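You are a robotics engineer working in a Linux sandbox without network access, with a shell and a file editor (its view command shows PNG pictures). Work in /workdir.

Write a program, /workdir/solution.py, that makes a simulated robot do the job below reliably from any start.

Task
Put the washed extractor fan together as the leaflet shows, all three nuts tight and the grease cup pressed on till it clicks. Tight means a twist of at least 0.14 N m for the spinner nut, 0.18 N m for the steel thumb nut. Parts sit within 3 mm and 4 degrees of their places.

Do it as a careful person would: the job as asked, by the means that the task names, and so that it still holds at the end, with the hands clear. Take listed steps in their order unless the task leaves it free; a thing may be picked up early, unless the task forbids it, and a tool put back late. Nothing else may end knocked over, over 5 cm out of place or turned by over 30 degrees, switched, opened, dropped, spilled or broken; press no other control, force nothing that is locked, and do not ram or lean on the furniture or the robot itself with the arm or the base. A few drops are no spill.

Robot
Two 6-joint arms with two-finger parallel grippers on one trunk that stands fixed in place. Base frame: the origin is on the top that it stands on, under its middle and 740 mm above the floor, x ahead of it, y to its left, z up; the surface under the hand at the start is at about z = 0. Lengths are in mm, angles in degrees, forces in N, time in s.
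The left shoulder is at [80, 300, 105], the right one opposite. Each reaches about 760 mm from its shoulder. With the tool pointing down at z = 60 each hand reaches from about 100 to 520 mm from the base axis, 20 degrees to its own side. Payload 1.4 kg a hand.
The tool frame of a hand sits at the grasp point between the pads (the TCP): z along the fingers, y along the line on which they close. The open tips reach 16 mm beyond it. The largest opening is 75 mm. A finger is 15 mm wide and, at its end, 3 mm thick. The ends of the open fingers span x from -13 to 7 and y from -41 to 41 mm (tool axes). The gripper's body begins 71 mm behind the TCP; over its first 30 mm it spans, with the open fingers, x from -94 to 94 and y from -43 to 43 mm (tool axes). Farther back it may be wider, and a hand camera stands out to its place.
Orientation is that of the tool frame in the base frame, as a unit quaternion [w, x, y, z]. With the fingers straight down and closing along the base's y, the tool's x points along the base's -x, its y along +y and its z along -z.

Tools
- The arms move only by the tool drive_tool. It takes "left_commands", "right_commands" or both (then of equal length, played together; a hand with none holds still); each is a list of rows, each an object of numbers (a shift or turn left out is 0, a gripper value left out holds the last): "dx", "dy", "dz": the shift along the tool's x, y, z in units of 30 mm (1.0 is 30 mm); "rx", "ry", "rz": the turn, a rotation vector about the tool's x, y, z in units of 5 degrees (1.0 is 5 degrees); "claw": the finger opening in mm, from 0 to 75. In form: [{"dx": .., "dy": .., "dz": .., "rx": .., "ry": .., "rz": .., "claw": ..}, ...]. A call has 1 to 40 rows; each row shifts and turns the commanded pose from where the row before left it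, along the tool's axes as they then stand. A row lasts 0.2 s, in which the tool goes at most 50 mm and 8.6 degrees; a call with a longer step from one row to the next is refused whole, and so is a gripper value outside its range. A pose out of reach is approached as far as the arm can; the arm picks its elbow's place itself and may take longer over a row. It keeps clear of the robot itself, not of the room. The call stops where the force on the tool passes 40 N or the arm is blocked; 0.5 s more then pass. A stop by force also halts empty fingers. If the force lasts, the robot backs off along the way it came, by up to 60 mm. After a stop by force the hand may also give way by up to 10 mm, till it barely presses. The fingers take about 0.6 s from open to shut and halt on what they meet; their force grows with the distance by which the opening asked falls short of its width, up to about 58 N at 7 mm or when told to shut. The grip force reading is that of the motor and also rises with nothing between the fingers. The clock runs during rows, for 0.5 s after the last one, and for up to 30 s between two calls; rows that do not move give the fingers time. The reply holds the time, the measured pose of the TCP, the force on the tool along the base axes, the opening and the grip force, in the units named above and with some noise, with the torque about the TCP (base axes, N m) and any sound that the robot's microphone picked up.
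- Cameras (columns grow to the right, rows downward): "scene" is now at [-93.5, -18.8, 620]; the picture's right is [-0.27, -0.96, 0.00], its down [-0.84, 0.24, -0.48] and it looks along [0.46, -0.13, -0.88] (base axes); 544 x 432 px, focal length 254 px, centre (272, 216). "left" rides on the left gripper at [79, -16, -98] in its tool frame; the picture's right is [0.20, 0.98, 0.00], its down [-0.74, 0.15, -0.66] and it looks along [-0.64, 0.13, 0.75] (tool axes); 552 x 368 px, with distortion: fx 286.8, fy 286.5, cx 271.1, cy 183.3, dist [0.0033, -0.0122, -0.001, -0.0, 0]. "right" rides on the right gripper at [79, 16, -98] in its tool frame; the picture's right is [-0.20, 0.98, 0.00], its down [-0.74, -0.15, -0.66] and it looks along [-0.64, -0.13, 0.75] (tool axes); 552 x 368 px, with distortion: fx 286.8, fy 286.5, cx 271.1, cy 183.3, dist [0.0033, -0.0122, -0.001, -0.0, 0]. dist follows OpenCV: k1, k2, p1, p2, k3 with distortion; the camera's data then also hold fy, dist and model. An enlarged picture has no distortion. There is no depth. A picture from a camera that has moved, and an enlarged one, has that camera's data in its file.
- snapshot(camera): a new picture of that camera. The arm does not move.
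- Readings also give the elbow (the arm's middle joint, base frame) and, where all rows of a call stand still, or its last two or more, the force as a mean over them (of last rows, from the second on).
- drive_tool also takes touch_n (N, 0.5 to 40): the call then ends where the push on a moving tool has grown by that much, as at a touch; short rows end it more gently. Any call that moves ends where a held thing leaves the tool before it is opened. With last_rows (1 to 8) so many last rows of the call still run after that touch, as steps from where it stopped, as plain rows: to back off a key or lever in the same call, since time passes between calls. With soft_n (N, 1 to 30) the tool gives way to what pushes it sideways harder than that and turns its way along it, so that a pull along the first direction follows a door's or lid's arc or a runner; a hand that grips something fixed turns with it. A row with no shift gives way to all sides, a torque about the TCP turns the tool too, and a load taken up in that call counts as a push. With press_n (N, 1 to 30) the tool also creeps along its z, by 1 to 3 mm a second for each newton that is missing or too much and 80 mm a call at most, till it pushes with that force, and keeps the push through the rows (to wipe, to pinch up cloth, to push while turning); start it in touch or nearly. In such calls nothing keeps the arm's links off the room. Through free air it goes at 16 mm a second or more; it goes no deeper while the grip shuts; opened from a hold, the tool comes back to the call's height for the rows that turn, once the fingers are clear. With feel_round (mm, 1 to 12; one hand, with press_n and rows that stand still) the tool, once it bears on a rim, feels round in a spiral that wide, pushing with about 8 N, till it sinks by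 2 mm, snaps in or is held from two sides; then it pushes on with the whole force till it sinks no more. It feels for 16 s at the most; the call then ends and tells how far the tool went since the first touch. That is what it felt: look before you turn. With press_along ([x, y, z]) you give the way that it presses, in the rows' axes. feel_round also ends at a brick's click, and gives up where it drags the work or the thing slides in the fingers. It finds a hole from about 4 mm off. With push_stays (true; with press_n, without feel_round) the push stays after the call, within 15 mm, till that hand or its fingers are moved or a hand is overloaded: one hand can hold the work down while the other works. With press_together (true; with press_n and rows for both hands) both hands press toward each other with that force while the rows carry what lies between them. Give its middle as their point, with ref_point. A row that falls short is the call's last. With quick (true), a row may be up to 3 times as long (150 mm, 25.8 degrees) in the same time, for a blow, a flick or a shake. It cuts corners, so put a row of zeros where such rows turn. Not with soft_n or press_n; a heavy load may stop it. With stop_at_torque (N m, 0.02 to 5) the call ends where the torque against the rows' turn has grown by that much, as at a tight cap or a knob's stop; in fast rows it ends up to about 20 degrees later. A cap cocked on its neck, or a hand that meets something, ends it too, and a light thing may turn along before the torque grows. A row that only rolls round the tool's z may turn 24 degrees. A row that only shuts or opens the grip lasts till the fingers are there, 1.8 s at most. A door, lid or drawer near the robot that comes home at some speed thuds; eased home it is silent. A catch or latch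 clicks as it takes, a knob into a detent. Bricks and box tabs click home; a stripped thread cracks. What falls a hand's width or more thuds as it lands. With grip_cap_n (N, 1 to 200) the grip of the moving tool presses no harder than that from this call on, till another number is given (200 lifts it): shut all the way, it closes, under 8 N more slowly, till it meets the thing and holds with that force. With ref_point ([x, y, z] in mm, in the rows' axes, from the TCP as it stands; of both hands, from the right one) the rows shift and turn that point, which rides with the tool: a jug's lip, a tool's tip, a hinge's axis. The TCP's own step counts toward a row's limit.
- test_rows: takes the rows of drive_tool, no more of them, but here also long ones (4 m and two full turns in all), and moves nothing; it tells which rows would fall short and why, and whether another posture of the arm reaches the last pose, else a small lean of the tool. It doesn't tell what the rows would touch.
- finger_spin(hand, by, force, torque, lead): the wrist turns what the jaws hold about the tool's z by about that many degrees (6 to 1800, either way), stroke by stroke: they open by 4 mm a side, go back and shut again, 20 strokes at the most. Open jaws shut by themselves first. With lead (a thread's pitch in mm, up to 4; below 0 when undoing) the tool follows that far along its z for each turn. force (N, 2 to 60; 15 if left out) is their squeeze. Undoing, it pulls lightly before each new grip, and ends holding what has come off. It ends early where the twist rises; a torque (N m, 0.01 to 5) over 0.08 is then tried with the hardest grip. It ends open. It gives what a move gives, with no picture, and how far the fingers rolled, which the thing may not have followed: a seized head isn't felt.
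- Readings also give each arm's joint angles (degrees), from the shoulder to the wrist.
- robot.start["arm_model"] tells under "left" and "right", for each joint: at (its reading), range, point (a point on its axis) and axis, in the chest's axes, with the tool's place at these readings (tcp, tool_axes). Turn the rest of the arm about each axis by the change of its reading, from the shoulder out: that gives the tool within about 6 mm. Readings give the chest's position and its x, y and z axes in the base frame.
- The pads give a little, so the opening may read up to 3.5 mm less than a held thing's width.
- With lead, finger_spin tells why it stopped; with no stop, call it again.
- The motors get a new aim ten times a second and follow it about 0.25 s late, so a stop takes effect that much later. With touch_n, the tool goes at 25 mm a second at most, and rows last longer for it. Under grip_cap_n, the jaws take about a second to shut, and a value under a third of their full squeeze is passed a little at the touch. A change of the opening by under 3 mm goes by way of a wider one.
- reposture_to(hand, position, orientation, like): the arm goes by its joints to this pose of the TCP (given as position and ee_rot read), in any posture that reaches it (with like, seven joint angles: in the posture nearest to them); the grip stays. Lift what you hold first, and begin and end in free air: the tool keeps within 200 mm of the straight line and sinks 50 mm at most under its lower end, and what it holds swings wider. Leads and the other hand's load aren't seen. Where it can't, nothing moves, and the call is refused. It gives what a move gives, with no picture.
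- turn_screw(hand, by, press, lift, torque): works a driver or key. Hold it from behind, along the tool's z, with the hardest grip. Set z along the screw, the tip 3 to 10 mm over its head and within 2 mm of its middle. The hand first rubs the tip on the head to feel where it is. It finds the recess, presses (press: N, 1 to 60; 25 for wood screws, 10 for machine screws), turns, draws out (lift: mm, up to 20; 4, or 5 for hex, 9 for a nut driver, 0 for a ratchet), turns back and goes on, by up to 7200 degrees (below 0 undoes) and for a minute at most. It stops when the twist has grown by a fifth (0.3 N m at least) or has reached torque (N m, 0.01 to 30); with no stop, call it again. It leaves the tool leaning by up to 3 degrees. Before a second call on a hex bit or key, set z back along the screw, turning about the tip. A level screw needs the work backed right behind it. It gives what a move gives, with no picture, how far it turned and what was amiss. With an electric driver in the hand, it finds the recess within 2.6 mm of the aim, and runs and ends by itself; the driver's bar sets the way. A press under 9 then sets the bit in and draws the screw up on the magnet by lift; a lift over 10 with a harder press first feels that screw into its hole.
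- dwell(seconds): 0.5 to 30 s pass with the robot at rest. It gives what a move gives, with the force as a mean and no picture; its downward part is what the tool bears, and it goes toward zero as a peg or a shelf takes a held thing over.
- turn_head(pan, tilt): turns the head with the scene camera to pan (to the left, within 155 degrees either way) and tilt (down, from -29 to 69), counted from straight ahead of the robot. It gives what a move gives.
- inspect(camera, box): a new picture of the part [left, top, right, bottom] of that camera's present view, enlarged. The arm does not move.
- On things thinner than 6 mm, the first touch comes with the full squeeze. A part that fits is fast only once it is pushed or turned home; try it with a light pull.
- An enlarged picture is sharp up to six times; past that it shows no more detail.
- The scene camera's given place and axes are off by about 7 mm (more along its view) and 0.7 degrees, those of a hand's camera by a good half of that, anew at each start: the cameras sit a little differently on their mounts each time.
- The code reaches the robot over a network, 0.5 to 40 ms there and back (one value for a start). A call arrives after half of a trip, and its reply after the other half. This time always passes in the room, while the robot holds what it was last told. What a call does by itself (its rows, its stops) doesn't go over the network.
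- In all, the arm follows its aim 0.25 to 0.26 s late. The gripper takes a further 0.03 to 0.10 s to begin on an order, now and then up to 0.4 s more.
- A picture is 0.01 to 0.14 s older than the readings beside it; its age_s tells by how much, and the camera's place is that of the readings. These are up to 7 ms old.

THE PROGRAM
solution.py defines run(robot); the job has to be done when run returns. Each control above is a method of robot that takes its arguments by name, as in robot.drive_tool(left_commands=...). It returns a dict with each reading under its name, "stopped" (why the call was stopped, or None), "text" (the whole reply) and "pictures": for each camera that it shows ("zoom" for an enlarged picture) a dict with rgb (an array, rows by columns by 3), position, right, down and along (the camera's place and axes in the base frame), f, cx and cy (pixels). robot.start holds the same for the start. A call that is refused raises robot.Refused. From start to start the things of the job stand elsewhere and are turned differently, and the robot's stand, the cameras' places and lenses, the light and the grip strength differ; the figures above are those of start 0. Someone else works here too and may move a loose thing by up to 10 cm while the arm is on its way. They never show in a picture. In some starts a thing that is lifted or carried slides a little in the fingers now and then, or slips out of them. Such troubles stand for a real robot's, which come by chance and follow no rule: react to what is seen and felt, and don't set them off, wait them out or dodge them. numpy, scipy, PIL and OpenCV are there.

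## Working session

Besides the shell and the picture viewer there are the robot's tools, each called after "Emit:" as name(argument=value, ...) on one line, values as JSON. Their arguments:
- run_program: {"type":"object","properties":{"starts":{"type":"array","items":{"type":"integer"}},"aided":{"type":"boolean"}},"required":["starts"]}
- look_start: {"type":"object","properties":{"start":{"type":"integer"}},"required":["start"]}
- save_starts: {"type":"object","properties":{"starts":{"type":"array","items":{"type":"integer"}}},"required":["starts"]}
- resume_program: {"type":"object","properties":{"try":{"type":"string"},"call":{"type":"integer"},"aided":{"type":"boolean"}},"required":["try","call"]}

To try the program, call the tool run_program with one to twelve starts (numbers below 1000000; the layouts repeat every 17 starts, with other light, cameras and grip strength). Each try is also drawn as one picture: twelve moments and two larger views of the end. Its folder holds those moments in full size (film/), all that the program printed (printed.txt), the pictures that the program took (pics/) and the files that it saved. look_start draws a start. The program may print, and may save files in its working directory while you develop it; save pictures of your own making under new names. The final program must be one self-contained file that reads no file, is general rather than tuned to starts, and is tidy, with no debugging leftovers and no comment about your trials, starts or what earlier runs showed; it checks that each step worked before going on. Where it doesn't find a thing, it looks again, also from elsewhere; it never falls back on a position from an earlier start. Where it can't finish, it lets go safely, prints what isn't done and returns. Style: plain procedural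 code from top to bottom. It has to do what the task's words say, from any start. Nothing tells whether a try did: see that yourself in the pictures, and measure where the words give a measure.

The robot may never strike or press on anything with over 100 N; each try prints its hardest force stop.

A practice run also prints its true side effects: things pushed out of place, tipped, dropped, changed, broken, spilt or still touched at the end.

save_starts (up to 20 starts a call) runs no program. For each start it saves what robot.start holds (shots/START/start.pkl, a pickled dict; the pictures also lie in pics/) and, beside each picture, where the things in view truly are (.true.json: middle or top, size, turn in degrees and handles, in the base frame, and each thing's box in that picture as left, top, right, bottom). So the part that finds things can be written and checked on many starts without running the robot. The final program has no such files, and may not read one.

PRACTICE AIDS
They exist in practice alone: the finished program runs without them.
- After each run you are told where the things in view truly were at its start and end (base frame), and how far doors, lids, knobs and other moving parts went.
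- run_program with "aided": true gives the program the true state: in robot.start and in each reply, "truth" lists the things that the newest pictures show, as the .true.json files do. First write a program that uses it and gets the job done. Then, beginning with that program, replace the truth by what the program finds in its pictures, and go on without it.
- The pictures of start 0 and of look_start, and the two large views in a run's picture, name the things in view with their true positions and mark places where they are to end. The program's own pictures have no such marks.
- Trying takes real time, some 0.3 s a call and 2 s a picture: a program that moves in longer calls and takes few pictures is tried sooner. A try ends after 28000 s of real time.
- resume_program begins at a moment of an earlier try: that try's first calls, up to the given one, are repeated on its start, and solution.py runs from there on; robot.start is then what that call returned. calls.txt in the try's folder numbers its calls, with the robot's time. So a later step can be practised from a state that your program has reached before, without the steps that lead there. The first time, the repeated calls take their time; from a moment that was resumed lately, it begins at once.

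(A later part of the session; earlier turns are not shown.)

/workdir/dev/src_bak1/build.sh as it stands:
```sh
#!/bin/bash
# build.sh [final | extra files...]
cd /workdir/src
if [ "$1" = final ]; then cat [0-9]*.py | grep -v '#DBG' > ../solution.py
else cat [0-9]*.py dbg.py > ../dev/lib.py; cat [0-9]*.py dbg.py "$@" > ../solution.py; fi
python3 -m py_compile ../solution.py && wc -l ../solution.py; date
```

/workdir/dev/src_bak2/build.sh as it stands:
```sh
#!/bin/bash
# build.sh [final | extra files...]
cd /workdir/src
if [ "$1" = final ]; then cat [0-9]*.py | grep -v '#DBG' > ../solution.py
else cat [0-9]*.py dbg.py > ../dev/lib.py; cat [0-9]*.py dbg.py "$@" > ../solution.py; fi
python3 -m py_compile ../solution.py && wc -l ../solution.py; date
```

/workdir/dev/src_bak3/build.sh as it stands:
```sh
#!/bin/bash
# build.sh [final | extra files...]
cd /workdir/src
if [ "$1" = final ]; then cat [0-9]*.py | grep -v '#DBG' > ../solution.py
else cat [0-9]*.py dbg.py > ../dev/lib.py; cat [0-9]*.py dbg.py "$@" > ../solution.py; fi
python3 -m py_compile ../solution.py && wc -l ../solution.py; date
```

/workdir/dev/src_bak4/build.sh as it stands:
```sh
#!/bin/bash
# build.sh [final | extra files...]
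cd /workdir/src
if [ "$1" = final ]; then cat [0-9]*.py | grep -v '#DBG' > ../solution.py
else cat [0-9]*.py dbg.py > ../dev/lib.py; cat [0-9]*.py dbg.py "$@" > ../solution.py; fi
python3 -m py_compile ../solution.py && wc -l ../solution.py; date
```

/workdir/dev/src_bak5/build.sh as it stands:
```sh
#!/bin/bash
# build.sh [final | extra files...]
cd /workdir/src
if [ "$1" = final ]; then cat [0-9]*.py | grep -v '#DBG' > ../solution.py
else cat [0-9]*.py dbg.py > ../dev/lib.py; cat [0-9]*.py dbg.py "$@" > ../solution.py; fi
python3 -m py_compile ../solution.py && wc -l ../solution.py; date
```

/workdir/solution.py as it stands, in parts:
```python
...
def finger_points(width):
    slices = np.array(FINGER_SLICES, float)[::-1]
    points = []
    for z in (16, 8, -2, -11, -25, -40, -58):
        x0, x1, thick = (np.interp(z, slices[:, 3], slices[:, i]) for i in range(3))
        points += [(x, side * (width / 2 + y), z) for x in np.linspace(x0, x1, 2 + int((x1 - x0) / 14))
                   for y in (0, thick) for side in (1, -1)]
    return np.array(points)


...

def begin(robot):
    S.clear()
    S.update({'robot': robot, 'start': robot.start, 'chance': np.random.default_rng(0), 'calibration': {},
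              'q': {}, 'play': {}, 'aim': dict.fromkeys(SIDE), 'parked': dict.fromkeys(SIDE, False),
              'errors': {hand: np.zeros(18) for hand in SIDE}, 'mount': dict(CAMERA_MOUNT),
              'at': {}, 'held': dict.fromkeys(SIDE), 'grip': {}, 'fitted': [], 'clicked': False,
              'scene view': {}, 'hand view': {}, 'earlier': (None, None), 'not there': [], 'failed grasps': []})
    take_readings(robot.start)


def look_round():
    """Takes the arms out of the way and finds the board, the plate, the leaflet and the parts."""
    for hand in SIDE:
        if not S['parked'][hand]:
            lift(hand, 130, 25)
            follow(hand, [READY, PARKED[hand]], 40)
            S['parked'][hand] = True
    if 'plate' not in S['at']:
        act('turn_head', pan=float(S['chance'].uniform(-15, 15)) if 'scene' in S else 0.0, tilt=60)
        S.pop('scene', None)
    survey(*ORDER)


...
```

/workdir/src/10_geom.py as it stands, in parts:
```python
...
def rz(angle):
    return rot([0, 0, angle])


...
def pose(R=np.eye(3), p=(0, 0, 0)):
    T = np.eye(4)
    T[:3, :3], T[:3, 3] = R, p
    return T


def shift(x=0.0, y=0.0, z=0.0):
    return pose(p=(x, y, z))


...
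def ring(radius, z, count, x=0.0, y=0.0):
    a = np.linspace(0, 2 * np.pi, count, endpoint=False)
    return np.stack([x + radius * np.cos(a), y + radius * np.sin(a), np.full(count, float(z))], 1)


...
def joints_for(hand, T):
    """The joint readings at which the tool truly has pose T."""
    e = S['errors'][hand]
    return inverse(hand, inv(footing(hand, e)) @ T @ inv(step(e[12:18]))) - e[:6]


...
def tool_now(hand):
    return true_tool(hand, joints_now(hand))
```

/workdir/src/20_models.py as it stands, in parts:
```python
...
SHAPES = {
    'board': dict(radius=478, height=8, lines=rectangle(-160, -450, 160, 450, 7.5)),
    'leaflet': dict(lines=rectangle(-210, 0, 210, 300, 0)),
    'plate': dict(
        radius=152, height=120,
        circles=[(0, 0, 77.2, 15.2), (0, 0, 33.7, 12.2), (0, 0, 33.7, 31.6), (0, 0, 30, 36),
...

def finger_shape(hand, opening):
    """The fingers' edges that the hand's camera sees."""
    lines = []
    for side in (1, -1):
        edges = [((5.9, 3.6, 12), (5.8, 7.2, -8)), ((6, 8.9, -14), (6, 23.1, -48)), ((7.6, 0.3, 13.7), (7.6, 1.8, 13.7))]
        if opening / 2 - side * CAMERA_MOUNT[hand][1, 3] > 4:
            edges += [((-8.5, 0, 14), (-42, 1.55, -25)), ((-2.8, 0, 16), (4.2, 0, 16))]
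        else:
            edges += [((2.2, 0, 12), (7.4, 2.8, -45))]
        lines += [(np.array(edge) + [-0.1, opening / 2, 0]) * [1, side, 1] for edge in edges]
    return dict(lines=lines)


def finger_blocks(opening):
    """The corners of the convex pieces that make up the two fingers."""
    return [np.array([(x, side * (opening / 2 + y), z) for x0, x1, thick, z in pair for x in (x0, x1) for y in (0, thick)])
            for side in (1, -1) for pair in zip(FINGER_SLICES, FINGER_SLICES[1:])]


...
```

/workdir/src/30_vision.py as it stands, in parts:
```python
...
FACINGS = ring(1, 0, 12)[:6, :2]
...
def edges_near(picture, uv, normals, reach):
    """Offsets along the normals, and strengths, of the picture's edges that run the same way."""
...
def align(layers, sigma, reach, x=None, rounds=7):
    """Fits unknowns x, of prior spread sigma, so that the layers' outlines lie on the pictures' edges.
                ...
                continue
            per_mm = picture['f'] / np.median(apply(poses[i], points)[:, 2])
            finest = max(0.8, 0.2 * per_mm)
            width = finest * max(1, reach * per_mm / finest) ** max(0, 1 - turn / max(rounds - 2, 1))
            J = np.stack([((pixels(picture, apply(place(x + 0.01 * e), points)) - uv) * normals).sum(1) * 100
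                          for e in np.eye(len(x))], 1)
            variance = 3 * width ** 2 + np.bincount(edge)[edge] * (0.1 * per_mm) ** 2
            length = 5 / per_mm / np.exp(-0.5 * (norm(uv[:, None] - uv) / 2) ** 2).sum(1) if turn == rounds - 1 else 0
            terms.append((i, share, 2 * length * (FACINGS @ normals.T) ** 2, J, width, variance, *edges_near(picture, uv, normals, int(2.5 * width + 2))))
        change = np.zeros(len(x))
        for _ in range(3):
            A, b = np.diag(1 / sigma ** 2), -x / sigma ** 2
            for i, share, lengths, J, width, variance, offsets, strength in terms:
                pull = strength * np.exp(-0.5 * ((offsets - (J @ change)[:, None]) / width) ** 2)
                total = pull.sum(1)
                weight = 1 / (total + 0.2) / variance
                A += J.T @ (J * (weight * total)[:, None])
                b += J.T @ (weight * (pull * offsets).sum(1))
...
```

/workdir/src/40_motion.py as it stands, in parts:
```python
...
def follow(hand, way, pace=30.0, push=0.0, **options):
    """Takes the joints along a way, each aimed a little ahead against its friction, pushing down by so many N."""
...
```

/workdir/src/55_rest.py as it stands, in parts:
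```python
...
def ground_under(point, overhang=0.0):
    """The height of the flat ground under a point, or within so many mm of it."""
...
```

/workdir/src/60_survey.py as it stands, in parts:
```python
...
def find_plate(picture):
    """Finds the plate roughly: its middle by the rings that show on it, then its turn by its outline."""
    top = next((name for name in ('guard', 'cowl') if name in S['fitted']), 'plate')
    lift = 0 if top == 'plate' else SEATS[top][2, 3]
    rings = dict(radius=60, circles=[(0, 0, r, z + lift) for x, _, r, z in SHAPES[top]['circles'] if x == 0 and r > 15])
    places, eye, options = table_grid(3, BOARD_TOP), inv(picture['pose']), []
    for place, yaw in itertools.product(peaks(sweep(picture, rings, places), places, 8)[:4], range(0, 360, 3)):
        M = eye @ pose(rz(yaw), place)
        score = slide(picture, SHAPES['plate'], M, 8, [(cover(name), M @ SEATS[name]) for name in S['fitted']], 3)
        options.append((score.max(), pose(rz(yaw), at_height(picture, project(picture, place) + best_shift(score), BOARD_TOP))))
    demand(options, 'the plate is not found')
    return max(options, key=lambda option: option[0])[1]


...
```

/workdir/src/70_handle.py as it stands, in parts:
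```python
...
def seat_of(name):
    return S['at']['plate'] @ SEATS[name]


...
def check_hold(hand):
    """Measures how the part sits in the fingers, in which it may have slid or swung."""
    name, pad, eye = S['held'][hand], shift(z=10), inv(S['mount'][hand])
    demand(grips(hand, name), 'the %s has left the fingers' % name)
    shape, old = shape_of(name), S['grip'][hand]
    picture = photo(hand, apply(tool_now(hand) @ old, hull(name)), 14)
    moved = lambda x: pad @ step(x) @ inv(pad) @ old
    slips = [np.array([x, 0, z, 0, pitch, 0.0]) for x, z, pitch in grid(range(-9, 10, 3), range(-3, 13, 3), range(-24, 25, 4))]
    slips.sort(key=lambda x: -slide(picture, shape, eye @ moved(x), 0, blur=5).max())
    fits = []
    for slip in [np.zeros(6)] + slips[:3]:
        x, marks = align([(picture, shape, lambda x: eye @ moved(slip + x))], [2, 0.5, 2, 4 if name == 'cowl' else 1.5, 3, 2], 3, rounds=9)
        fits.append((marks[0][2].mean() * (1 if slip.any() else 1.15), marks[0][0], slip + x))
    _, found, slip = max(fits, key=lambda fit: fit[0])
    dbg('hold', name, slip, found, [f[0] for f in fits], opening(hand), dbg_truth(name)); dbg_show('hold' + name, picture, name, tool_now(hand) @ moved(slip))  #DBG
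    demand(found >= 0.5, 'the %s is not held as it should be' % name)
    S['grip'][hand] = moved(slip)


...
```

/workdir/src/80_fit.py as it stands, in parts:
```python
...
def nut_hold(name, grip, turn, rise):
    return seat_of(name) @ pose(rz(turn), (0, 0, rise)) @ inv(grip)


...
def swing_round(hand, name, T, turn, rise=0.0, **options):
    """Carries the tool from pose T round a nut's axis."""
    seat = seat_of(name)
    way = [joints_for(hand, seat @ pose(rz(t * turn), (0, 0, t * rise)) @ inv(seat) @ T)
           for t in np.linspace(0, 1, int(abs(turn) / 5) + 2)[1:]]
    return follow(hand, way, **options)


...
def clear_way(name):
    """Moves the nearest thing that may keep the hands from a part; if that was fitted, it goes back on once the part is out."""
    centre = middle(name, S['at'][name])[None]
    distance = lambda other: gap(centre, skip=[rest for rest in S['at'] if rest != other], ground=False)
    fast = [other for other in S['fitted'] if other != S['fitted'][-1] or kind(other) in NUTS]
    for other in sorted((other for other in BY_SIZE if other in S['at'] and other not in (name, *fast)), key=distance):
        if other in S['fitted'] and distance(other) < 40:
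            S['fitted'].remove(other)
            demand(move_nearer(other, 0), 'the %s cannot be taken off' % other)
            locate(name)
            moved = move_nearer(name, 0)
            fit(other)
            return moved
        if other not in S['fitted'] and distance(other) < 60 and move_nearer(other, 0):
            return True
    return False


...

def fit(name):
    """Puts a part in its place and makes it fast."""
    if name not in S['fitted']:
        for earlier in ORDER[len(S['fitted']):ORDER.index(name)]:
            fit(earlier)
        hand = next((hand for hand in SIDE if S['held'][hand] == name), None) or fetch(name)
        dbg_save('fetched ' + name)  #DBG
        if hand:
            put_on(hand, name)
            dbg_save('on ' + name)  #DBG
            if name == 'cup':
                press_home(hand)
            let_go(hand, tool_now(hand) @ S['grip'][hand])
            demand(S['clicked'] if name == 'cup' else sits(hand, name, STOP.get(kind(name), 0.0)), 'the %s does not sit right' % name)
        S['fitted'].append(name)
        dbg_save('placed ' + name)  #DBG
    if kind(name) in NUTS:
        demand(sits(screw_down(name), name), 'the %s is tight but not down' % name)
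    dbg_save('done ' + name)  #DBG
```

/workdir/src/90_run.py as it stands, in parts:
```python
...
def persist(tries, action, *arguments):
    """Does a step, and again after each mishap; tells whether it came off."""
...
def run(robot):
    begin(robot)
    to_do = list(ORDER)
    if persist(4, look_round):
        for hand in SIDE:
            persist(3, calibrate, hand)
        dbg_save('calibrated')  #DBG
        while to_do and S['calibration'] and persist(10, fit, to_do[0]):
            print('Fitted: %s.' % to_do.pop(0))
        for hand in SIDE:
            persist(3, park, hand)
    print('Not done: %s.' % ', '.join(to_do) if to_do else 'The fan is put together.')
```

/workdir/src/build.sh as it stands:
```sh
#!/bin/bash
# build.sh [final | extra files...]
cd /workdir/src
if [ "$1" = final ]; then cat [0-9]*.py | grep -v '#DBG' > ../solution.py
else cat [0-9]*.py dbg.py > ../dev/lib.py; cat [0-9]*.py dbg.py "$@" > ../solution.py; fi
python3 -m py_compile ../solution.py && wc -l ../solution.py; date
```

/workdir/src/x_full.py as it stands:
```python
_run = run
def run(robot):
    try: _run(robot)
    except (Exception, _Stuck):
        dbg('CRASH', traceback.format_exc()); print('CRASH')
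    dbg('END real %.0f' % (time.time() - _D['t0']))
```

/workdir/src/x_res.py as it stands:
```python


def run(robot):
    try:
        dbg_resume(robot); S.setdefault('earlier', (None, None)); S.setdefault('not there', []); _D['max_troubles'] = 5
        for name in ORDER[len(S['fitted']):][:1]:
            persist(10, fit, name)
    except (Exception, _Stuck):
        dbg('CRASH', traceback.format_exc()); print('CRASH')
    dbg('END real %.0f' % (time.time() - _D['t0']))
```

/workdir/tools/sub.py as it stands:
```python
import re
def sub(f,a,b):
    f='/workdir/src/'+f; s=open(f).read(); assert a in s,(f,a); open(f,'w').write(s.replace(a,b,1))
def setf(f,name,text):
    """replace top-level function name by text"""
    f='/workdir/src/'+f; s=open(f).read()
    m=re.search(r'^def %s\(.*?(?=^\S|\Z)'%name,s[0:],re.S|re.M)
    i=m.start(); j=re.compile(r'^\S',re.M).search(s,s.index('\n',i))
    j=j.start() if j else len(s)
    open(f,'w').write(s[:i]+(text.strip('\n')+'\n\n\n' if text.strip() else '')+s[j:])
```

```bash
cd /workdir/dev && PYTHONPATH=../tools python3 - <<'EOF'
from sub import *
import re
s=open('../src/80_fit.py').read()
s=s.replace("def fit(name)","def install(name)").replace("            fit(other)","            install(other)").replace("            fit(earlier)","            install(earlier)")
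open('../src/80_fit.py','w').write(s)
sub('90_run.py',"persist(10, fit, to_do[0])","persist(10, install, to_do[0])")
sub('x_res.py',"persist(10, fit, name)","persist(10, install, name)")
s=open('../src/20_models.py').read().replace('(opening)','(width)').replace('opening / 2','width / 2'); open('../src/20_models.py','w').write(s)
sub('60_survey.py',"lift = 0 if top == 'plate'","foot = 0 if top == 'plate'"); sub('60_survey.py',"z + lift)","z + foot)")
sub('30_vision.py',"""            terms.append((i, share, 2 * length * (FACINGS @ normals.T) ** 2, J, width, variance, *edges_near(picture, uv, normals, int(2.5 * width + 2))))
""","""            offsets, strength = edges_near(picture, uv, normals, int(2.5 * width + 2))
            terms.append((i, share, 2 * length * (FACINGS @ normals.T) ** 2, J, width, variance, offsets, strength))
""")
EOF
cd ..; src/build.sh final; grep -n '[^_a-z]fit(' solution.py; awk 'length>135 {print NR": "$0}' solution.py
```

```text
1959 ../solution.py
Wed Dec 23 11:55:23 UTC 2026
984: TIPPED = {'spacer': [(90, 12)], 'spinner': [(90, 15), (180, 10)], 'thumb': [(46, 10.6), (90, 13), (180, 8)], 'cup': [(90, 27), (180, 16)]}
1075:     return dict(shape, lines=(), veils=[], **{key: [edge for edge in shape[key] if edge[0] == 0] for key in ('circles', 'walls', 'solids')})
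1110:     guesses = [pose(swing(UP, axis), at_height(picture, uv, z)) @ inv(half) for z in ground_under(point) + half[2, 3] + rises for axis in axes]
1341:     targets = [*hints, *apply(S['at']['plate'], ring(130, 0, 4)), *(arm_base(hand) + [60, 90 * side, 0] for hand, side in SIDE.items()),
1506:         x, marks = align([(picture, shape, lambda x: eye @ moved(slip + x))], [2, 0.5, 2, 4 if name == 'cowl' else 1.5, 3, 2], 3, rounds=9)
1658:         layers += [(p, shape_of(name), lambda x, eye=eye: eye(x) @ part_at(x)), (p, SHAPES['plate'], lambda x, eye=eye: eye(x) @ plate)]
1750:         if not follow(hand, [joints_for(hand, seat_of(name) @ pose(rz(-turn)) @ inv(seat_of(name)) @ first)], rest=3, stop_at_torque=1.0):
1772:         swing_back = [joints_for(hand, shift(*-drift * t) @ nut_hold(name, grip, turn_now() * (1 - t) + start * t, rise + 8 * t * (1 - t)))
1785:             ran = swing_round(hand, name, tool_now(hand), end - before, -sink, spin=10, push=1.5 if stroke < 3 else 0.5, stop_at_torque=0.12)
```

```bash
cd /workdir/dev && PYTHONPATH=../tools python3 - <<'EOF'
from sub import *
sub('55_rest.py',"(180, 10)], 'thumb'","(180, 10)],\n          'thumb'")
sub('55_rest.py',"""    return dict(shape, lines=(), veils=[], **{key: [edge for edge in shape[key] if edge[0] == 0] for key in ('circles', 'walls', 'solids')})""",
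"""    centred = {key: [edge for edge in shape[key] if edge[0] == 0] for key in ('circles', 'walls', 'solids')}
    return dict(shape, lines=(), veils=[], **centred)""")
sub('55_rest.py',"@ inv(half) for z in ground_under(point) + half[2, 3] + rises for axis in axes]","@ inv(half)\n               for z in ground_under(point) + half[2, 3] + rises for axis in axes]")
sub('60_survey.py',"ring(130, 0, 4)), *(arm_base","ring(130, 0, 4)),\n               *(arm_base")
sub('70_handle.py',"""    fits = []
    for slip in [np.zeros(6)] + slips[:3]:
        x, marks = align([(picture, shape, lambda x: eye @ moved(slip + x))], [2, 0.5, 2, 4 if name == 'cowl' else 1.5, 3, 2], 3, rounds=9)""",
"""    fits, sigma = [], [2, 0.5, 2, 4 if name == 'cowl' else 1.5, 3, 2]
    for slip in [np.zeros(6)] + slips[:3]:
        x, marks = align([(picture, shape, lambda x: eye @ moved(slip + x))], sigma, 3, rounds=9)""")
sub('80_fit.py',"@ part_at(x)), (p, SHAPES['plate']","@ part_at(x)),\n                   (p, SHAPES['plate']")
sub('80_fit.py',"""        if not follow(hand, [joints_for(hand, seat_of(name) @ pose(rz(-turn)) @ inv(seat_of(name)) @ first)], rest=3, stop_at_torque=1.0):""",
"""        if not follow(hand, [round_nut(hand, name, first, -turn)], rest=3, stop_at_torque=1.0):""")
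setf('80_fit.py','swing_round','''
def round_nut(hand, name, T, turn, rise=0.0):
    """The joints for the tool pose T carried round a nut's axis."""
    return joints_for(hand, seat_of(name) @ pose(rz(turn), (0, 0, rise)) @ inv(seat_of(name)) @ T)
''')
sub('80_fit.py',"""            ran = swing_round(hand, name, tool_now(hand), end - before, -sink, spin=10, push=1.5 if stroke < 3 else 0.5, stop_at_torque=0.12)
""","""            way = [round_nut(hand, name, tool_now(hand), t * (end - before), -t * sink)
                   for t in np.linspace(0, 1, int(abs(end - before) / 5) + 2)[1:]]
            ran = follow(hand, way, spin=10, push=1.5 if stroke < 3 else 0.5, stop_at_torque=0.12)
""")
sub('80_fit.py',"""        swing_back = [joints_for(hand, shift(*-drift * t) @ nut_hold(name, grip, turn_now() * (1 - t) + start * t, rise + 8 * t * (1 - t)))
                      for t in np.linspace(0, 1, 30)[1:]]
        follow(hand, swing_back, spin=16)""","""        back = [shift(*-drift * t) @ nut_hold(name, grip, turn_now() * (1 - t) + start * t, rise + 8 * t * (1 - t))
                for t in np.linspace(0, 1, 30)[1:]]
        follow(hand, [joints_for(hand, T) for T in back], spin=16)""")
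EOF
cd ..; rm -rf runs/01[0-9]_*/pics runs/02[0-6]_*/pics; src/build.sh final; rm -rf dev/src_bak6; cp -r src dev/src_bak6
```

```text
1963 ../solution.py
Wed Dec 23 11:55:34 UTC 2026
```

Emit:
run_program(starts=[119,120,121,122,123,124,125,126,127,128,129,130])

```text
start 119: the program ran to its end; ended at 351 s after 420 calls; force stops 0; side effects: none; picture: runs/032_start119/film.png
truly, at the start (base frame, mm): fan motor plate middle [253.0, -139.0, 68.0], turned 16.0 degrees; shaft spacer middle [96.0, -488.0, 5.0], turned 136.0 degrees; fan wheel middle [180.0, 127.0, 24.0], turned 88.0 degrees; fan cowl middle [434.0, 204.0, 53.0], turned -112.0 degrees; wire guard middle [348.0, -438.0, 18.0], turned -90.0 degrees; spinner nut middle [176.0, -495.0, 18.0], turned 157.0 degrees; steel thumb nut middle [10.0, -494.0, 8.0], turned 10.0 degrees; steel thumb nut middle [230.0, -523.0, 16.0], turned 17.0 degrees; grease cup middle [250.0, 250.0, 24.0], turned -53.0 degrees; fan leaflet middle [573.0, -193.0, 133.0], turned -88.0 degrees; blue prep board middle [288.0, -138.0, 4.0], turned -90.0 degrees
truly, at the end (base frame, mm): fan motor plate middle [253.0, -139.0, 68.0], turned 16.0 degrees; shaft spacer middle [96.0, -488.0, 5.0], turned 136.0 degrees; fan wheel middle [180.0, 127.0, 24.0], turned 88.0 degrees; fan cowl middle [434.0, 204.0, 53.0], turned -112.0 degrees; wire guard middle [348.0, -438.0, 18.0], turned -90.0 degrees; spinner nut middle [176.0, -495.0, 18.0], turned 157.0 degrees; steel thumb nut middle [230.0, -523.0, 16.0], turned 17.0 degrees; grease cup middle [250.0, 250.0, 24.0], turned -53.0 degrees
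Mishap: name 'width' is not defined.
Mishap: name 'width' is not defined.
Mishap: name 'width' is not defined.
Mishap: name 'width' is not defined.
Mishap: name 'width' is not defined.
Mishap: name 'width' is not defined.
Not done: spacer, wheel, spinner, cowl, guard, thumb 1, thumb 2, cup.

start 120: the program ran to its end; ended at 346 s after 404 calls; force stops 0; side effects: none; picture: runs/032_start120/film.png
truly, at the start (base frame, mm): fan motor plate middle [236.0, 86.0, 68.0], turned 125.0 degrees; shaft spacer middle [489.0, -44.0, 13.0], turned 13.0 degrees; fan wheel middle [295.0, 505.0, 24.0], turned 171.0 degrees; fan cowl middle [478.0, 481.0, 53.0], turned 1.0 degrees; wire guard middle [389.0, -281.0, 18.0], turned -2.0 degrees; spinner nut middle [430.0, 7.0, 18.0], turned 13.0 degrees; steel thumb nut middle [120.0, -179.0, 8.0], turned 39.0 degrees; steel thumb nut middle [248.0, -319.0, 16.0], turned -80.0 degrees; grease cup middle [427.0, 274.0, 24.0], turned 91.0 degrees; blue prep board middle [338.0, 112.0, 4.0], turned -90.0 degrees; fan leaflet middle [627.0, 129.0, 133.0], turned -92.0 degrees
truly, at the end (base frame, mm): fan motor plate middle [236.0, 86.0, 68.0], turned 125.0 degrees; shaft spacer middle [489.0, -44.0, 13.0], turned 13.0 degrees; fan wheel middle [295.0, 505.0, 24.0], turned 171.0 degrees; fan cowl middle [478.0, 481.0, 53.0], turned 1.0 degrees; wire guard middle [389.0, -281.0, 18.0], turned -2.0 degrees; spinner nut middle [430.0, 7.0, 18.0], turned 13.0 degrees; steel thumb nut middle [120.0, -179.0, 8.0], turned 39.0 degrees; steel thumb nut middle [248.0, -319.0, 16.0], turned -80.0 degrees; grease cup middle [427.0, 274.0, 24.0], turned 91.0 degrees
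Mishap: name 'width' is not defined.
Mishap: name 'width' is not defined.
Mishap: name 'width' is not defined.
Mishap: name 'width' is not defined.
Mishap: name 'width' is not defined.
Mishap: name 'width' is not defined.
Not done: spacer, wheel, spinner, cowl, guard, thumb 1, thumb 2, cup.

start 121: the program ran to its end; ended at 351 s after 404 calls; force stops 0; side effects: none; picture: runs/032_start121/film.png
truly, at the start (base frame, mm): fan motor plate middle [404.0, 163.0, 68.0], turned -85.0 degrees; shaft spacer middle [122.0, 81.0, 5.0], turned 44.0 degrees; fan wheel middle [184.0, 443.0, 24.0], turned -108.0 degrees; fan cowl middle [429.0, 615.0, 53.0], turned 16.0 degrees; wire guard middle [441.0, -166.0, 18.0], turned -122.0 degrees; spinner nut middle [198.0, 138.0, 18.0], turned 155.0 degrees; steel thumb nut middle [211.0, -217.0, 16.0], turned 11.0 degrees; steel thumb nut middle [209.0, -63.0, 16.0], turned 135.0 degrees; grease cup middle [442.0, 366.0, 24.0], turned 165.0 degrees; blue prep board middle [338.0, 212.0, 4.0], turned -90.0 degrees; orange t-shirt middle [284.0, -642.0, 10.0], its own corners (two of the hem, then the upper outer ends) [[492.0, -809.0, 2.0], [489.0, -501.0, 14.0], [261.0, -527.0, 12.0], [259.0, -774.0, 4.0]], the middle of its top edge [83.0, -627.0, 13.0], 63% lying open
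truly, at the end (base frame, mm): fan motor plate middle [404.0, 163.0, 68.0], turned -85.0 degrees; shaft spacer middle [122.0, 81.0, 5.0], turned 44.0 degrees; fan wheel middle [184.0, 443.0, 24.0], turned -108.0 degrees; fan cowl middle [429.0, 615.0, 53.0], turned 16.0 degrees; wire guard middle [441.0, -166.0, 18.0], turned -122.0 degrees; spinner nut middle [198.0, 138.0, 18.0], turned 155.0 degrees; steel thumb nut middle [211.0, -217.0, 16.0], turned 11.0 degrees; steel thumb nut middle [209.0, -63.0, 16.0], turned 135.0 degrees; grease cup middle [442.0, 366.0, 24.0], turned 165.0 degrees
Mishap: name 'width' is not defined.
Mishap: name 'width' is not defined.
Mishap: name 'width' is not defined.
Mishap: name 'width' is not defined.
Mishap: name 'width' is not defined.
Mishap: name 'width' is not defined.
Not done: spacer, wheel, spinner, cowl, guard, thumb 1, thumb 2, cup.

start 122: the program ran to its end; ended at 344 s after 404 calls; force stops 0; side effects: none; picture: runs/032_start122/film.png
truly, at the start (base frame, mm): fan motor plate middle [225.0, 101.0, 66.0], turned 167.0 degrees; shaft spacer middle [390.0, 174.0, 13.0], turned -90.0 degrees; fan wheel middle [226.0, 335.0, 24.0], turned 81.0 degrees; fan cowl middle [325.0, 524.0, 53.0], turned -167.0 degrees; wire guard middle [445.0, -262.0, 18.0], turned -59.0 degrees; spinner nut middle [200.0, -133.0, 18.0], turned 29.0 degrees; steel thumb nut middle [416.0, 60.0, 16.0], turned 43.0 degrees; steel thumb nut middle [124.0, -160.0, 8.0], turned 88.0 degrees; grease cup middle [496.0, 370.0, 24.0], turned -80.0 degrees; blue prep board middle [338.0, 112.0, 4.0], turned -90.0 degrees; fan leaflet middle [623.0, 112.0, 133.0], turned -90.0 degrees
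truly, at the end (base frame, mm): fan motor plate middle [225.0, 101.0, 66.0], turned 167.0 degrees; shaft spacer middle [390.0, 174.0, 13.0], turned -90.0 degrees; fan wheel middle [226.0, 335.0, 24.0], turned 81.0 degrees; fan cowl middle [325.0, 524.0, 53.0], turned -167.0 degrees; wire guard middle [445.0, -262.0, 18.0], turned -59.0 degrees; spinner nut middle [200.0, -133.0, 18.0], turned 29.0 degrees; steel thumb nut middle [416.0, 60.0, 16.0], turned 43.0 degrees; steel thumb nut middle [124.0, -160.0, 8.0], turned 88.0 degrees; grease cup middle [496.0, 370.0, 24.0], turned -80.0 degrees
Mishap: name 'width' is not defined.
Mishap: name 'width' is not defined.
Mishap: name 'width' is not defined.
Mishap: name 'width' is not defined.
Mishap: name 'width' is not defined.
Mishap: name 'width' is not defined.
Not done: spacer, wheel, spinner, cowl, guard, thumb 1, thumb 2, cup.

start 123: the program ran to its end; ended at 352 s after 404 calls; force stops 0; side effects: none; picture: runs/032_start123/film.png
truly, at the start (base frame, mm): fan motor plate middle [348.0, 58.0, 68.0], turned -90.0 degrees; shaft spacer middle [141.0, 12.0, 5.0], turned -167.0 degrees; fan wheel middle [226.0, 293.0, 24.0], turned 69.0 degrees; fan cowl middle [474.0, 492.0, 50.0], turned 143.0 degrees; wire guard middle [489.0, -267.0, 18.0], turned 172.0 degrees; spinner nut middle [158.0, -200.0, 10.0], turned 18.0 degrees; steel thumb nut middle [193.0, -33.0, 16.0], turned 163.0 degrees; steel thumb nut middle [219.0, -103.0, 16.0], turned -13.0 degrees; grease cup middle [457.0, 232.0, 24.0], turned -95.0 degrees; blue prep board middle [348.0, 58.0, 4.0], turned -90.0 degrees; fan leaflet middle [627.0, 59.0, 133.0], turned -90.0 degrees
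truly, at the end (base frame, mm): fan motor plate middle [348.0, 58.0, 68.0], turned -90.0 degrees; shaft spacer middle [141.0, 12.0, 5.0], turned -167.0 degrees; fan wheel middle [226.0, 293.0, 24.0], turned 69.0 degrees; fan cowl middle [474.0, 492.0, 50.0], turned 143.0 degrees; wire guard middle [489.0, -267.0, 18.0], turned 172.0 degrees; spinner nut middle [158.0, -200.0, 10.0], turned 18.0 degrees; steel thumb nut middle [193.0, -33.0, 16.0], turned 163.0 degrees; steel thumb nut middle [219.0, -103.0, 16.0], turned -13.0 degrees; grease cup middle [457.0, 232.0, 24.0], turned -95.0 degrees
Mishap: name 'width' is not defined.
Mishap: name 'width' is not defined.
Mishap: name 'width' is not defined.
Mishap: name 'width' is not defined.
Mishap: name 'width' is not defined.
Mishap: name 'width' is not defined.
Not done: spacer, wheel, spinner, cowl, guard, thumb 1, thumb 2, cup.

start 124: the program ran to its end; ended at 357 s after 404 calls; force stops 0; side effects: none; picture: runs/032_start124/film.png
truly, at the start (base frame, mm): fan motor plate middle [302.0, 271.0, 68.0], turned 92.0 degrees; shaft spacer middle [168.0, 225.0, 13.0], turned -55.0 degrees; fan wheel middle [174.0, 512.0, 24.0], turned 54.0 degrees; fan cowl middle [458.0, 616.0, 53.0], turned 119.0 degrees; wire guard middle [419.0, -95.0, 18.0], turned 90.0 degrees; spinner nut middle [439.0, 225.0, 18.0], turned 17.0 degrees; steel thumb nut middle [288.0, -157.0, 16.0], turned -94.0 degrees; steel thumb nut middle [173.0, 96.0, 16.0], turned -120.0 degrees; grease cup middle [332.0, 444.0, 24.0], turned -161.0 degrees; blue prep board middle [322.0, 255.0, 4.0], turned -87.0 degrees; fan leaflet middle [623.0, 227.0, 133.0], turned -88.0 degrees; orange t-shirt middle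 [284.0, -642.0, 10.0], its own corners (two of the hem, then the upper outer ends) [[492.0, -809.0, 2.0], [489.0, -501.0, 14.0], [261.0, -527.0, 12.0], [259.0, -774.0, 4.0]], the middle of its top edge [83.0, -627.0, 13.0], 63% lying open
truly, at the end (base frame, mm): fan motor plate middle [302.0, 271.0, 68.0], turned 92.0 degrees; shaft spacer middle [168.0, 225.0, 13.0], turned -55.0 degrees; fan wheel middle [174.0, 512.0, 24.0], turned 54.0 degrees; fan cowl middle [458.0, 616.0, 53.0], turned 119.0 degrees; wire guard middle [419.0, -95.0, 18.0], turned 90.0 degrees; spinner nut middle [439.0, 225.0, 18.0], turned 17.0 degrees; steel thumb nut middle [288.0, -157.0, 16.0], turned -94.0 degrees; steel thumb nut middle [173.0, 96.0, 16.0], turned -120.0 degrees; grease cup middle [332.0, 444.0, 24.0], turned -161.0 degrees; blue prep board middle [322.0, 255.0, 4.0], turned -87.0 degrees
Mishap: name 'width' is not defined.
Mishap: name 'width' is not defined.
Mishap: name 'width' is not defined.
Mishap: name 'width' is not defined.
Mishap: name 'width' is not defined.
Mishap: name 'width' is not defined.
Not done: spacer, wheel, spinner, cowl, guard, thumb 1, thumb 2, cup.

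start 125: the program ran to its end; ended at 360 s after 420 calls; force stops 0; side effects: none; picture: runs/032_start125/film.png
truly, at the start (base frame, mm): fan motor plate middle [338.0, -188.0, 68.0], turned -90.0 degrees; shaft spacer middle [483.0, -275.0, 13.0], turned 25.0 degrees; fan wheel middle [360.0, 30.0, 24.0], turned -21.0 degrees; fan cowl middle [466.0, 248.0, 50.0], turned -141.0 degrees; wire guard middle [389.0, -540.0, 18.0], turned 104.0 degrees; spinner nut middle [194.0, -334.0, 18.0], turned 174.0 degrees; steel thumb nut middle [291.0, -374.0, 16.0], turned -60.0 degrees; steel thumb nut middle [66.0, -473.0, 8.0], turned 12.0 degrees; grease cup middle [182.0, -125.0, 24.0], turned -53.0 degrees; blue prep board middle [338.0, -188.0, 4.0], turned -90.0 degrees; fan leaflet middle [628.0, -170.0, 133.0], turned -92.0 degrees
truly, at the end (base frame, mm): fan motor plate middle [338.0, -188.0, 68.0], turned -90.0 degrees; shaft spacer middle [483.0, -275.0, 13.0], turned 25.0 degrees; fan wheel middle [360.0, 30.0, 24.0], turned -21.0 degrees; fan cowl middle [466.0, 248.0, 50.0], turned -141.0 degrees; wire guard middle [389.0, -540.0, 18.0], turned 104.0 degrees; spinner nut middle [194.0, -334.0, 18.0], turned 174.0 degrees; steel thumb nut middle [291.0, -374.0, 16.0], turned -60.0 degrees; grease cup middle [182.0, -125.0, 24.0], turned -53.0 degrees
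Mishap: name 'width' is not defined.
Mishap: name 'width' is not defined.
Mishap: name 'width' is not defined.
Mishap: name 'width' is not defined.
Mishap: name 'width' is not defined.
Mishap: name 'width' is not defined.
Not done: spacer, wheel, spinner, cowl, guard, thumb 1, thumb 2, cup.

start 126: the program ran to its end; ended at 332 s after 404 calls; force stops 0; side effects: none; picture: runs/032_start126/film.png
truly, at the start (base frame, mm): fan motor plate middle [369.0, 79.0, 68.0], turned -5.0 degrees; shaft spacer middle [172.0, -20.0, 13.0], turned 112.0 degrees; fan wheel middle [217.0, 318.0, 24.0], turned -35.0 degrees; fan cowl middle [440.0, 505.0, 52.0], turned -91.0 degrees; wire guard middle [433.0, -267.0, 18.0], turned -80.0 degrees; spinner nut middle [420.0, -102.0, 18.0], turned -75.0 degrees; steel thumb nut middle [163.0, 83.0, 16.0], turned 19.0 degrees; steel thumb nut middle [279.0, -241.0, 16.0], turned -38.0 degrees; grease cup middle [442.0, 344.0, 24.0], turned -157.0 degrees; blue prep board middle [321.0, 109.0, 4.0], turned -90.0 degrees; fan leaflet middle [627.0, 123.0, 133.0], turned -87.0 degrees
truly, at the end (base frame, mm): fan motor plate middle [369.0, 79.0, 68.0], turned -5.0 degrees; shaft spacer middle [172.0, -20.0, 13.0], turned 112.0 degrees; fan wheel middle [217.0, 318.0, 24.0], turned -35.0 degrees; fan cowl middle [440.0, 505.0, 52.0], turned -91.0 degrees; wire guard middle [433.0, -267.0, 18.0], turned -80.0 degrees; spinner nut middle [420.0, -102.0, 18.0], turned -75.0 degrees; steel thumb nut middle [163.0, 83.0, 16.0], turned 19.0 degrees; steel thumb nut middle [279.0, -241.0, 16.0], turned -38.0 degrees; grease cup middle [442.0, 344.0, 24.0], turned -157.0 degrees
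Mishap: name 'width' is not defined.
Mishap: name 'width' is not defined.
Mishap: name 'width' is not defined.
Mishap: name 'width' is not defined.
Mishap: name 'width' is not defined.
Mishap: name 'width' is not defined.
Not done: spacer, wheel, spinner, cowl, guard, thumb 1, thumb 2, cup.

start 127: the program ran to its end; ended at 342 s after 404 calls; force stops 0; side effects: none; picture: runs/032_start127/film.png
truly, at the start (base frame, mm): fan motor plate middle [246.0, 70.0, 68.0], turned 167.0 degrees; shaft spacer middle [363.0, -86.0, 13.0], turned 17.0 degrees; fan wheel middle [227.0, 358.0, 24.0], turned 143.0 degrees; fan cowl middle [466.0, 465.0, 53.0], turned 23.0 degrees; wire guard middle [349.0, -258.0, 18.0], turned 83.0 degrees; spinner nut middle [437.0, 15.0, 18.0], turned 133.0 degrees; steel thumb nut middle [170.0, -120.0, 16.0], turned -169.0 degrees; steel thumb nut middle [174.0, -188.0, 16.0], turned 110.0 degrees; grease cup middle [386.0, 292.0, 24.0], turned 46.0 degrees; blue prep board middle [325.0, 93.0, 4.0], turned -91.0 degrees; fan leaflet middle [631.0, 42.0, 133.0], turned -89.0 degrees
truly, at the end (base frame, mm): fan motor plate middle [246.0, 70.0, 68.0], turned 167.0 degrees; shaft spacer middle [363.0, -86.0, 13.0], turned 17.0 degrees; fan wheel middle [227.0, 358.0, 24.0], turned 143.0 degrees; fan cowl middle [466.0, 465.0, 53.0], turned 23.0 degrees; wire guard middle [349.0, -258.0, 18.0], turned 83.0 degrees; spinner nut middle [437.0, 15.0, 18.0], turned 133.0 degrees; steel thumb nut middle [170.0, -120.0, 16.0], turned -169.0 degrees; steel thumb nut middle [174.0, -188.0, 16.0], turned 110.0 degrees; grease cup middle [386.0, 292.0, 24.0], turned 46.0 degrees
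Mishap: name 'width' is not defined.
Mishap: name 'width' is not defined.
Mishap: name 'width' is not defined.
Mishap: name 'width' is not defined.
Mishap: name 'width' is not defined.
Mishap: name 'width' is not defined.
Not done: spacer, wheel, spinner, cowl, guard, thumb 1, thumb 2, cup.

start 128: the program ran to its end; ended at 344 s after 404 calls; force stops 0; side effects: none; picture: runs/032_start128/film.png
truly, at the start (base frame, mm): fan motor plate middle [386.0, 228.0, 68.0], turned -174.0 degrees; shaft spacer middle [129.0, 71.0, 5.0], turned 117.0 degrees; fan wheel middle [171.0, 452.0, 23.0], turned 171.0 degrees; fan cowl middle [502.0, 593.0, 51.0], turned -127.0 degrees; wire guard middle [418.0, -131.0, 18.0], turned -16.0 degrees; spinner nut middle [144.0, 186.0, 10.0], turned -15.0 degrees; steel thumb nut middle [223.0, -46.0, 16.0], turned -32.0 degrees; steel thumb nut middle [217.0, -121.0, 16.0], turned -46.0 degrees; grease cup middle [467.0, 425.0, 24.0], turned 13.0 degrees; blue prep board middle [338.0, 212.0, 4.0], turned -90.0 degrees; fan leaflet middle [630.0, 236.0, 133.0], turned -89.0 degrees; orange t-shirt middle [284.0, -642.0, 10.0], its own corners (two of the hem, then the upper outer ends) [[492.0, -809.0, 2.0], [489.0, -501.0, 14.0], [261.0, -527.0, 12.0], [259.0, -774.0, 4.0]], the middle of its top edge [83.0, -627.0, 13.0], 63% lying open
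truly, at the end (base frame, mm): fan motor plate middle [386.0, 228.0, 68.0], turned -174.0 degrees; shaft spacer middle [129.0, 71.0, 5.0], turned 117.0 degrees; fan wheel middle [171.0, 452.0, 23.0], turned 171.0 degrees; fan cowl middle [502.0, 593.0, 51.0], turned -127.0 degrees; wire guard middle [418.0, -131.0, 18.0], turned -16.0 degrees; spinner nut middle [144.0, 186.0, 10.0], turned -15.0 degrees; steel thumb nut middle [223.0, -46.0, 16.0], turned -32.0 degrees; steel thumb nut middle [217.0, -121.0, 16.0], turned -46.0 degrees; grease cup middle [467.0, 425.0, 24.0], turned 13.0 degrees
Mishap: name 'width' is not defined.
Mishap: name 'width' is not defined.
Mishap: name 'width' is not defined.
Mishap: name 'width' is not defined.
Mishap: name 'width' is not defined.
Mishap: name 'width' is not defined.
Not done: spacer, wheel, spinner, cowl, guard, thumb 1, thumb 2, cup.

start 129: the program ran to its end; ended at 351 s after 404 calls; force stops 0; side effects: none; picture: runs/032_start129/film.png
truly, at the start (base frame, mm): fan motor plate middle [375.0, 206.0, 68.0], turned 179.0 degrees; shaft spacer middle [237.0, -160.0, 13.0], turned 132.0 degrees; fan wheel middle [218.0, 417.0, 24.0], turned 23.0 degrees; fan cowl middle [486.0, 587.0, 53.0], turned 78.0 degrees; wire guard middle [449.0, -159.0, 18.0], turned -4.0 degrees; spinner nut middle [34.0, -85.0, 10.0], turned -91.0 degrees; steel thumb nut middle [294.0, 49.0, 16.0], turned 112.0 degrees; steel thumb nut middle [220.0, 116.0, 16.0], turned -127.0 degrees; grease cup middle [470.0, 415.0, 24.0], turned -163.0 degrees; blue prep board middle [345.0, 215.0, 4.0], turned -89.0 degrees; fan leaflet middle [624.0, 212.0, 133.0], turned -90.0 degrees; orange t-shirt middle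 [284.0, -642.0, 10.0], its own corners (two of the hem, then the upper outer ends) [[492.0, -809.0, 2.0], [489.0, -501.0, 14.0], [261.0, -527.0, 12.0], [259.0, -774.0, 4.0]], the middle of its top edge [83.0, -627.0, 13.0], 63% lying open
truly, at the end (base frame, mm): fan motor plate middle [375.0, 206.0, 68.0], turned 179.0 degrees; shaft spacer middle [237.0, -160.0, 13.0], turned 132.0 degrees; fan wheel middle [218.0, 417.0, 24.0], turned 23.0 degrees; fan cowl middle [486.0, 587.0, 53.0], turned 78.0 degrees; wire guard middle [449.0, -159.0, 18.0], turned -4.0 degrees; spinner nut middle [34.0, -85.0, 10.0], turned -91.0 degrees; steel thumb nut middle [294.0, 49.0, 16.0], turned 112.0 degrees; steel thumb nut middle [220.0, 116.0, 16.0], turned -127.0 degrees; grease cup middle [470.0, 415.0, 24.0], turned -163.0 degrees
Mishap: name 'width' is not defined.
Mishap: name 'width' is not defined.
Mishap: name 'width' is not defined.
Mishap: name 'width' is not defined.
Mishap: name 'width' is not defined.
Mishap: name 'width' is not defined.
Not done: spacer, wheel, spinner, cowl, guard, thumb 1, thumb 2, cup.

start 130: the program ran to its end; ended at 349 s after 404 calls; force stops 0; side effects: none; picture: runs/032_start130/film.png
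truly, at the start (base frame, mm): fan motor plate middle [338.0, 62.0, 68.0], turned -90.0 degrees; shaft spacer middle [202.0, -190.0, 13.0], turned -54.0 degrees; fan wheel middle [228.0, 349.0, 24.0], turned -88.0 degrees; fan cowl middle [462.0, 497.0, 50.0], turned 28.0 degrees; wire guard middle [424.0, -337.0, 18.0], turned 168.0 degrees; spinner nut middle [171.0, -15.0, 16.0], turned -54.0 degrees; steel thumb nut middle [193.0, -135.0, 16.0], turned -15.0 degrees; steel thumb nut middle [235.0, -353.0, 16.0], turned -170.0 degrees; grease cup middle [440.0, 296.0, 24.0], turned 135.0 degrees; blue prep board middle [338.0, 62.0, 4.0], turned -90.0 degrees; fan leaflet middle [621.0, 101.0, 133.0], turned -91.0 degrees
truly, at the end (base frame, mm): fan motor plate middle [338.0, 62.0, 68.0], turned -90.0 degrees; shaft spacer middle [202.0, -190.0, 13.0], turned -54.0 degrees; fan wheel middle [228.0, 349.0, 24.0], turned -88.0 degrees; fan cowl middle [462.0, 497.0, 50.0], turned 28.0 degrees; wire guard middle [424.0, -337.0, 18.0], turned 168.0 degrees; spinner nut middle [171.0, -15.0, 16.0], turned -54.0 degrees; steel thumb nut middle [193.0, -135.0, 16.0], turned -15.0 degrees; steel thumb nut middle [235.0, -353.0, 16.0], turned -170.0 degrees; grease cup middle [440.0, 296.0, 24.0], turned 135.0 degrees
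Mishap: name 'width' is not defined.
Mishap: name 'width' is not defined.
Mishap: name 'width' is not defined.
Mishap: name 'width' is not defined.
Mishap: name 'width' is not defined.
Mishap: name 'width' is not defined.
Not done: spacer, wheel, spinner, cowl, guard, thumb 1, thumb 2, cup.
```

```bash
cd /workdir && sed -i 's/def finger_shape(hand, opening)/def finger_shape(hand, width)/' src/20_models.py && cat > tools/lint.py <<'EOF'
import ast,re,dis,builtins,types,inspect
src=open('/workdir/solution.py').read(); t=ast.parse(src); code=compile(src,'s','exec'); G={}; exec(code,G)
def walk(c):
    for i in dis.get_instructions(c):
        if i.opname=='LOAD_GLOBAL' and i.argval not in G and not hasattr(builtins,i.argval): print('UNDEFINED',i.argval,'in',c.co_name)
    for k in c.co_consts:
        if isinstance(k,types.CodeType): walk(k)
walk(code)
final='dbg' not in src
names=[n.name for n in t.body if isinstance(n,ast.FunctionDef)]+[x.id for n in t.body if isinstance(n,ast.Assign) for tg in n.targets for x in ast.walk(tg) if isinstance(x,ast.Name)]
for f in [n for n in t.body if isinstance(n,ast.FunctionDef)]:
    st={x.id for x in ast.walk(f) if isinstance(x,ast.Name) and isinstance(x.ctx,ast.Store)}|{a.arg for a in f.args.args}
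    ld={x.id for x in ast.walk(f) if isinstance(x,ast.Name) and isinstance(x.ctx,ast.Load)}
    if final and st-ld-{'_'}: print('unused in',f.name,st-ld-{'_'})
    if final and st&set(names): print('shadow in',f.name,st&set(names))
    for c in ast.walk(f):
        if isinstance(c,ast.Call) and isinstance(c.func,ast.Name) and c.func.id not in st and isinstance(G.get(c.func.id),types.FunctionType) and not any(isinstance(a,ast.Starred) for a in c.args):
            try: inspect.signature(G[c.func.id]).bind(*c.args,**{k.arg:0 for k in c.keywords if k.arg})
            except TypeError as e: print('BAD CALL',c.lineno,c.func.id,e)
if final:
    loads=[x.id for x in ast.walk(t) if isinstance(x,ast.Name) and isinstance(x.ctx,ast.Load)]
    for what,v in (('unused',[n for n in names if n not in loads+['run']]),('long',[i+1 for i,l in enumerate(src.split('\n')) if len(l)>135]),('blank',re.findall(r'\n{4,}',src))):
        if v: print(what,v)
keys=set(re.findall(r"S\['([a-z ]+)'\]",src)); init=src[src.index('def begin'):src.index('def look_round')]
miss=[k for k in keys if "'%s'"%k not in init and k not in ('read','scene','board','hands')]
if miss: print('STATE KEYS',miss)
EOF
sed -i 's#python3 -m py_compile ../solution.py#python3 ../tools/lint.py#' src/build.sh; src/build.sh x_full.py; src/build.sh final; rm -rf dev/src_bak6 runs/032*/pics; cp -r src dev/src_bak6
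```

```text
STATE KEYS ['plate', 'leaflet']
2100 ../solution.py
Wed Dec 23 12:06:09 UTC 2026
STATE KEYS ['leaflet', 'plate']
1963 ../solution.py
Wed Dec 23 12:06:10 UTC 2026
```

```bash
cd /workdir && sed -i 's/r"S\\\[/r"\\bS\\[/' tools/lint.py && src/build.sh final
```

```text
1963 ../solution.py
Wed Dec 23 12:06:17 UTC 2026
```

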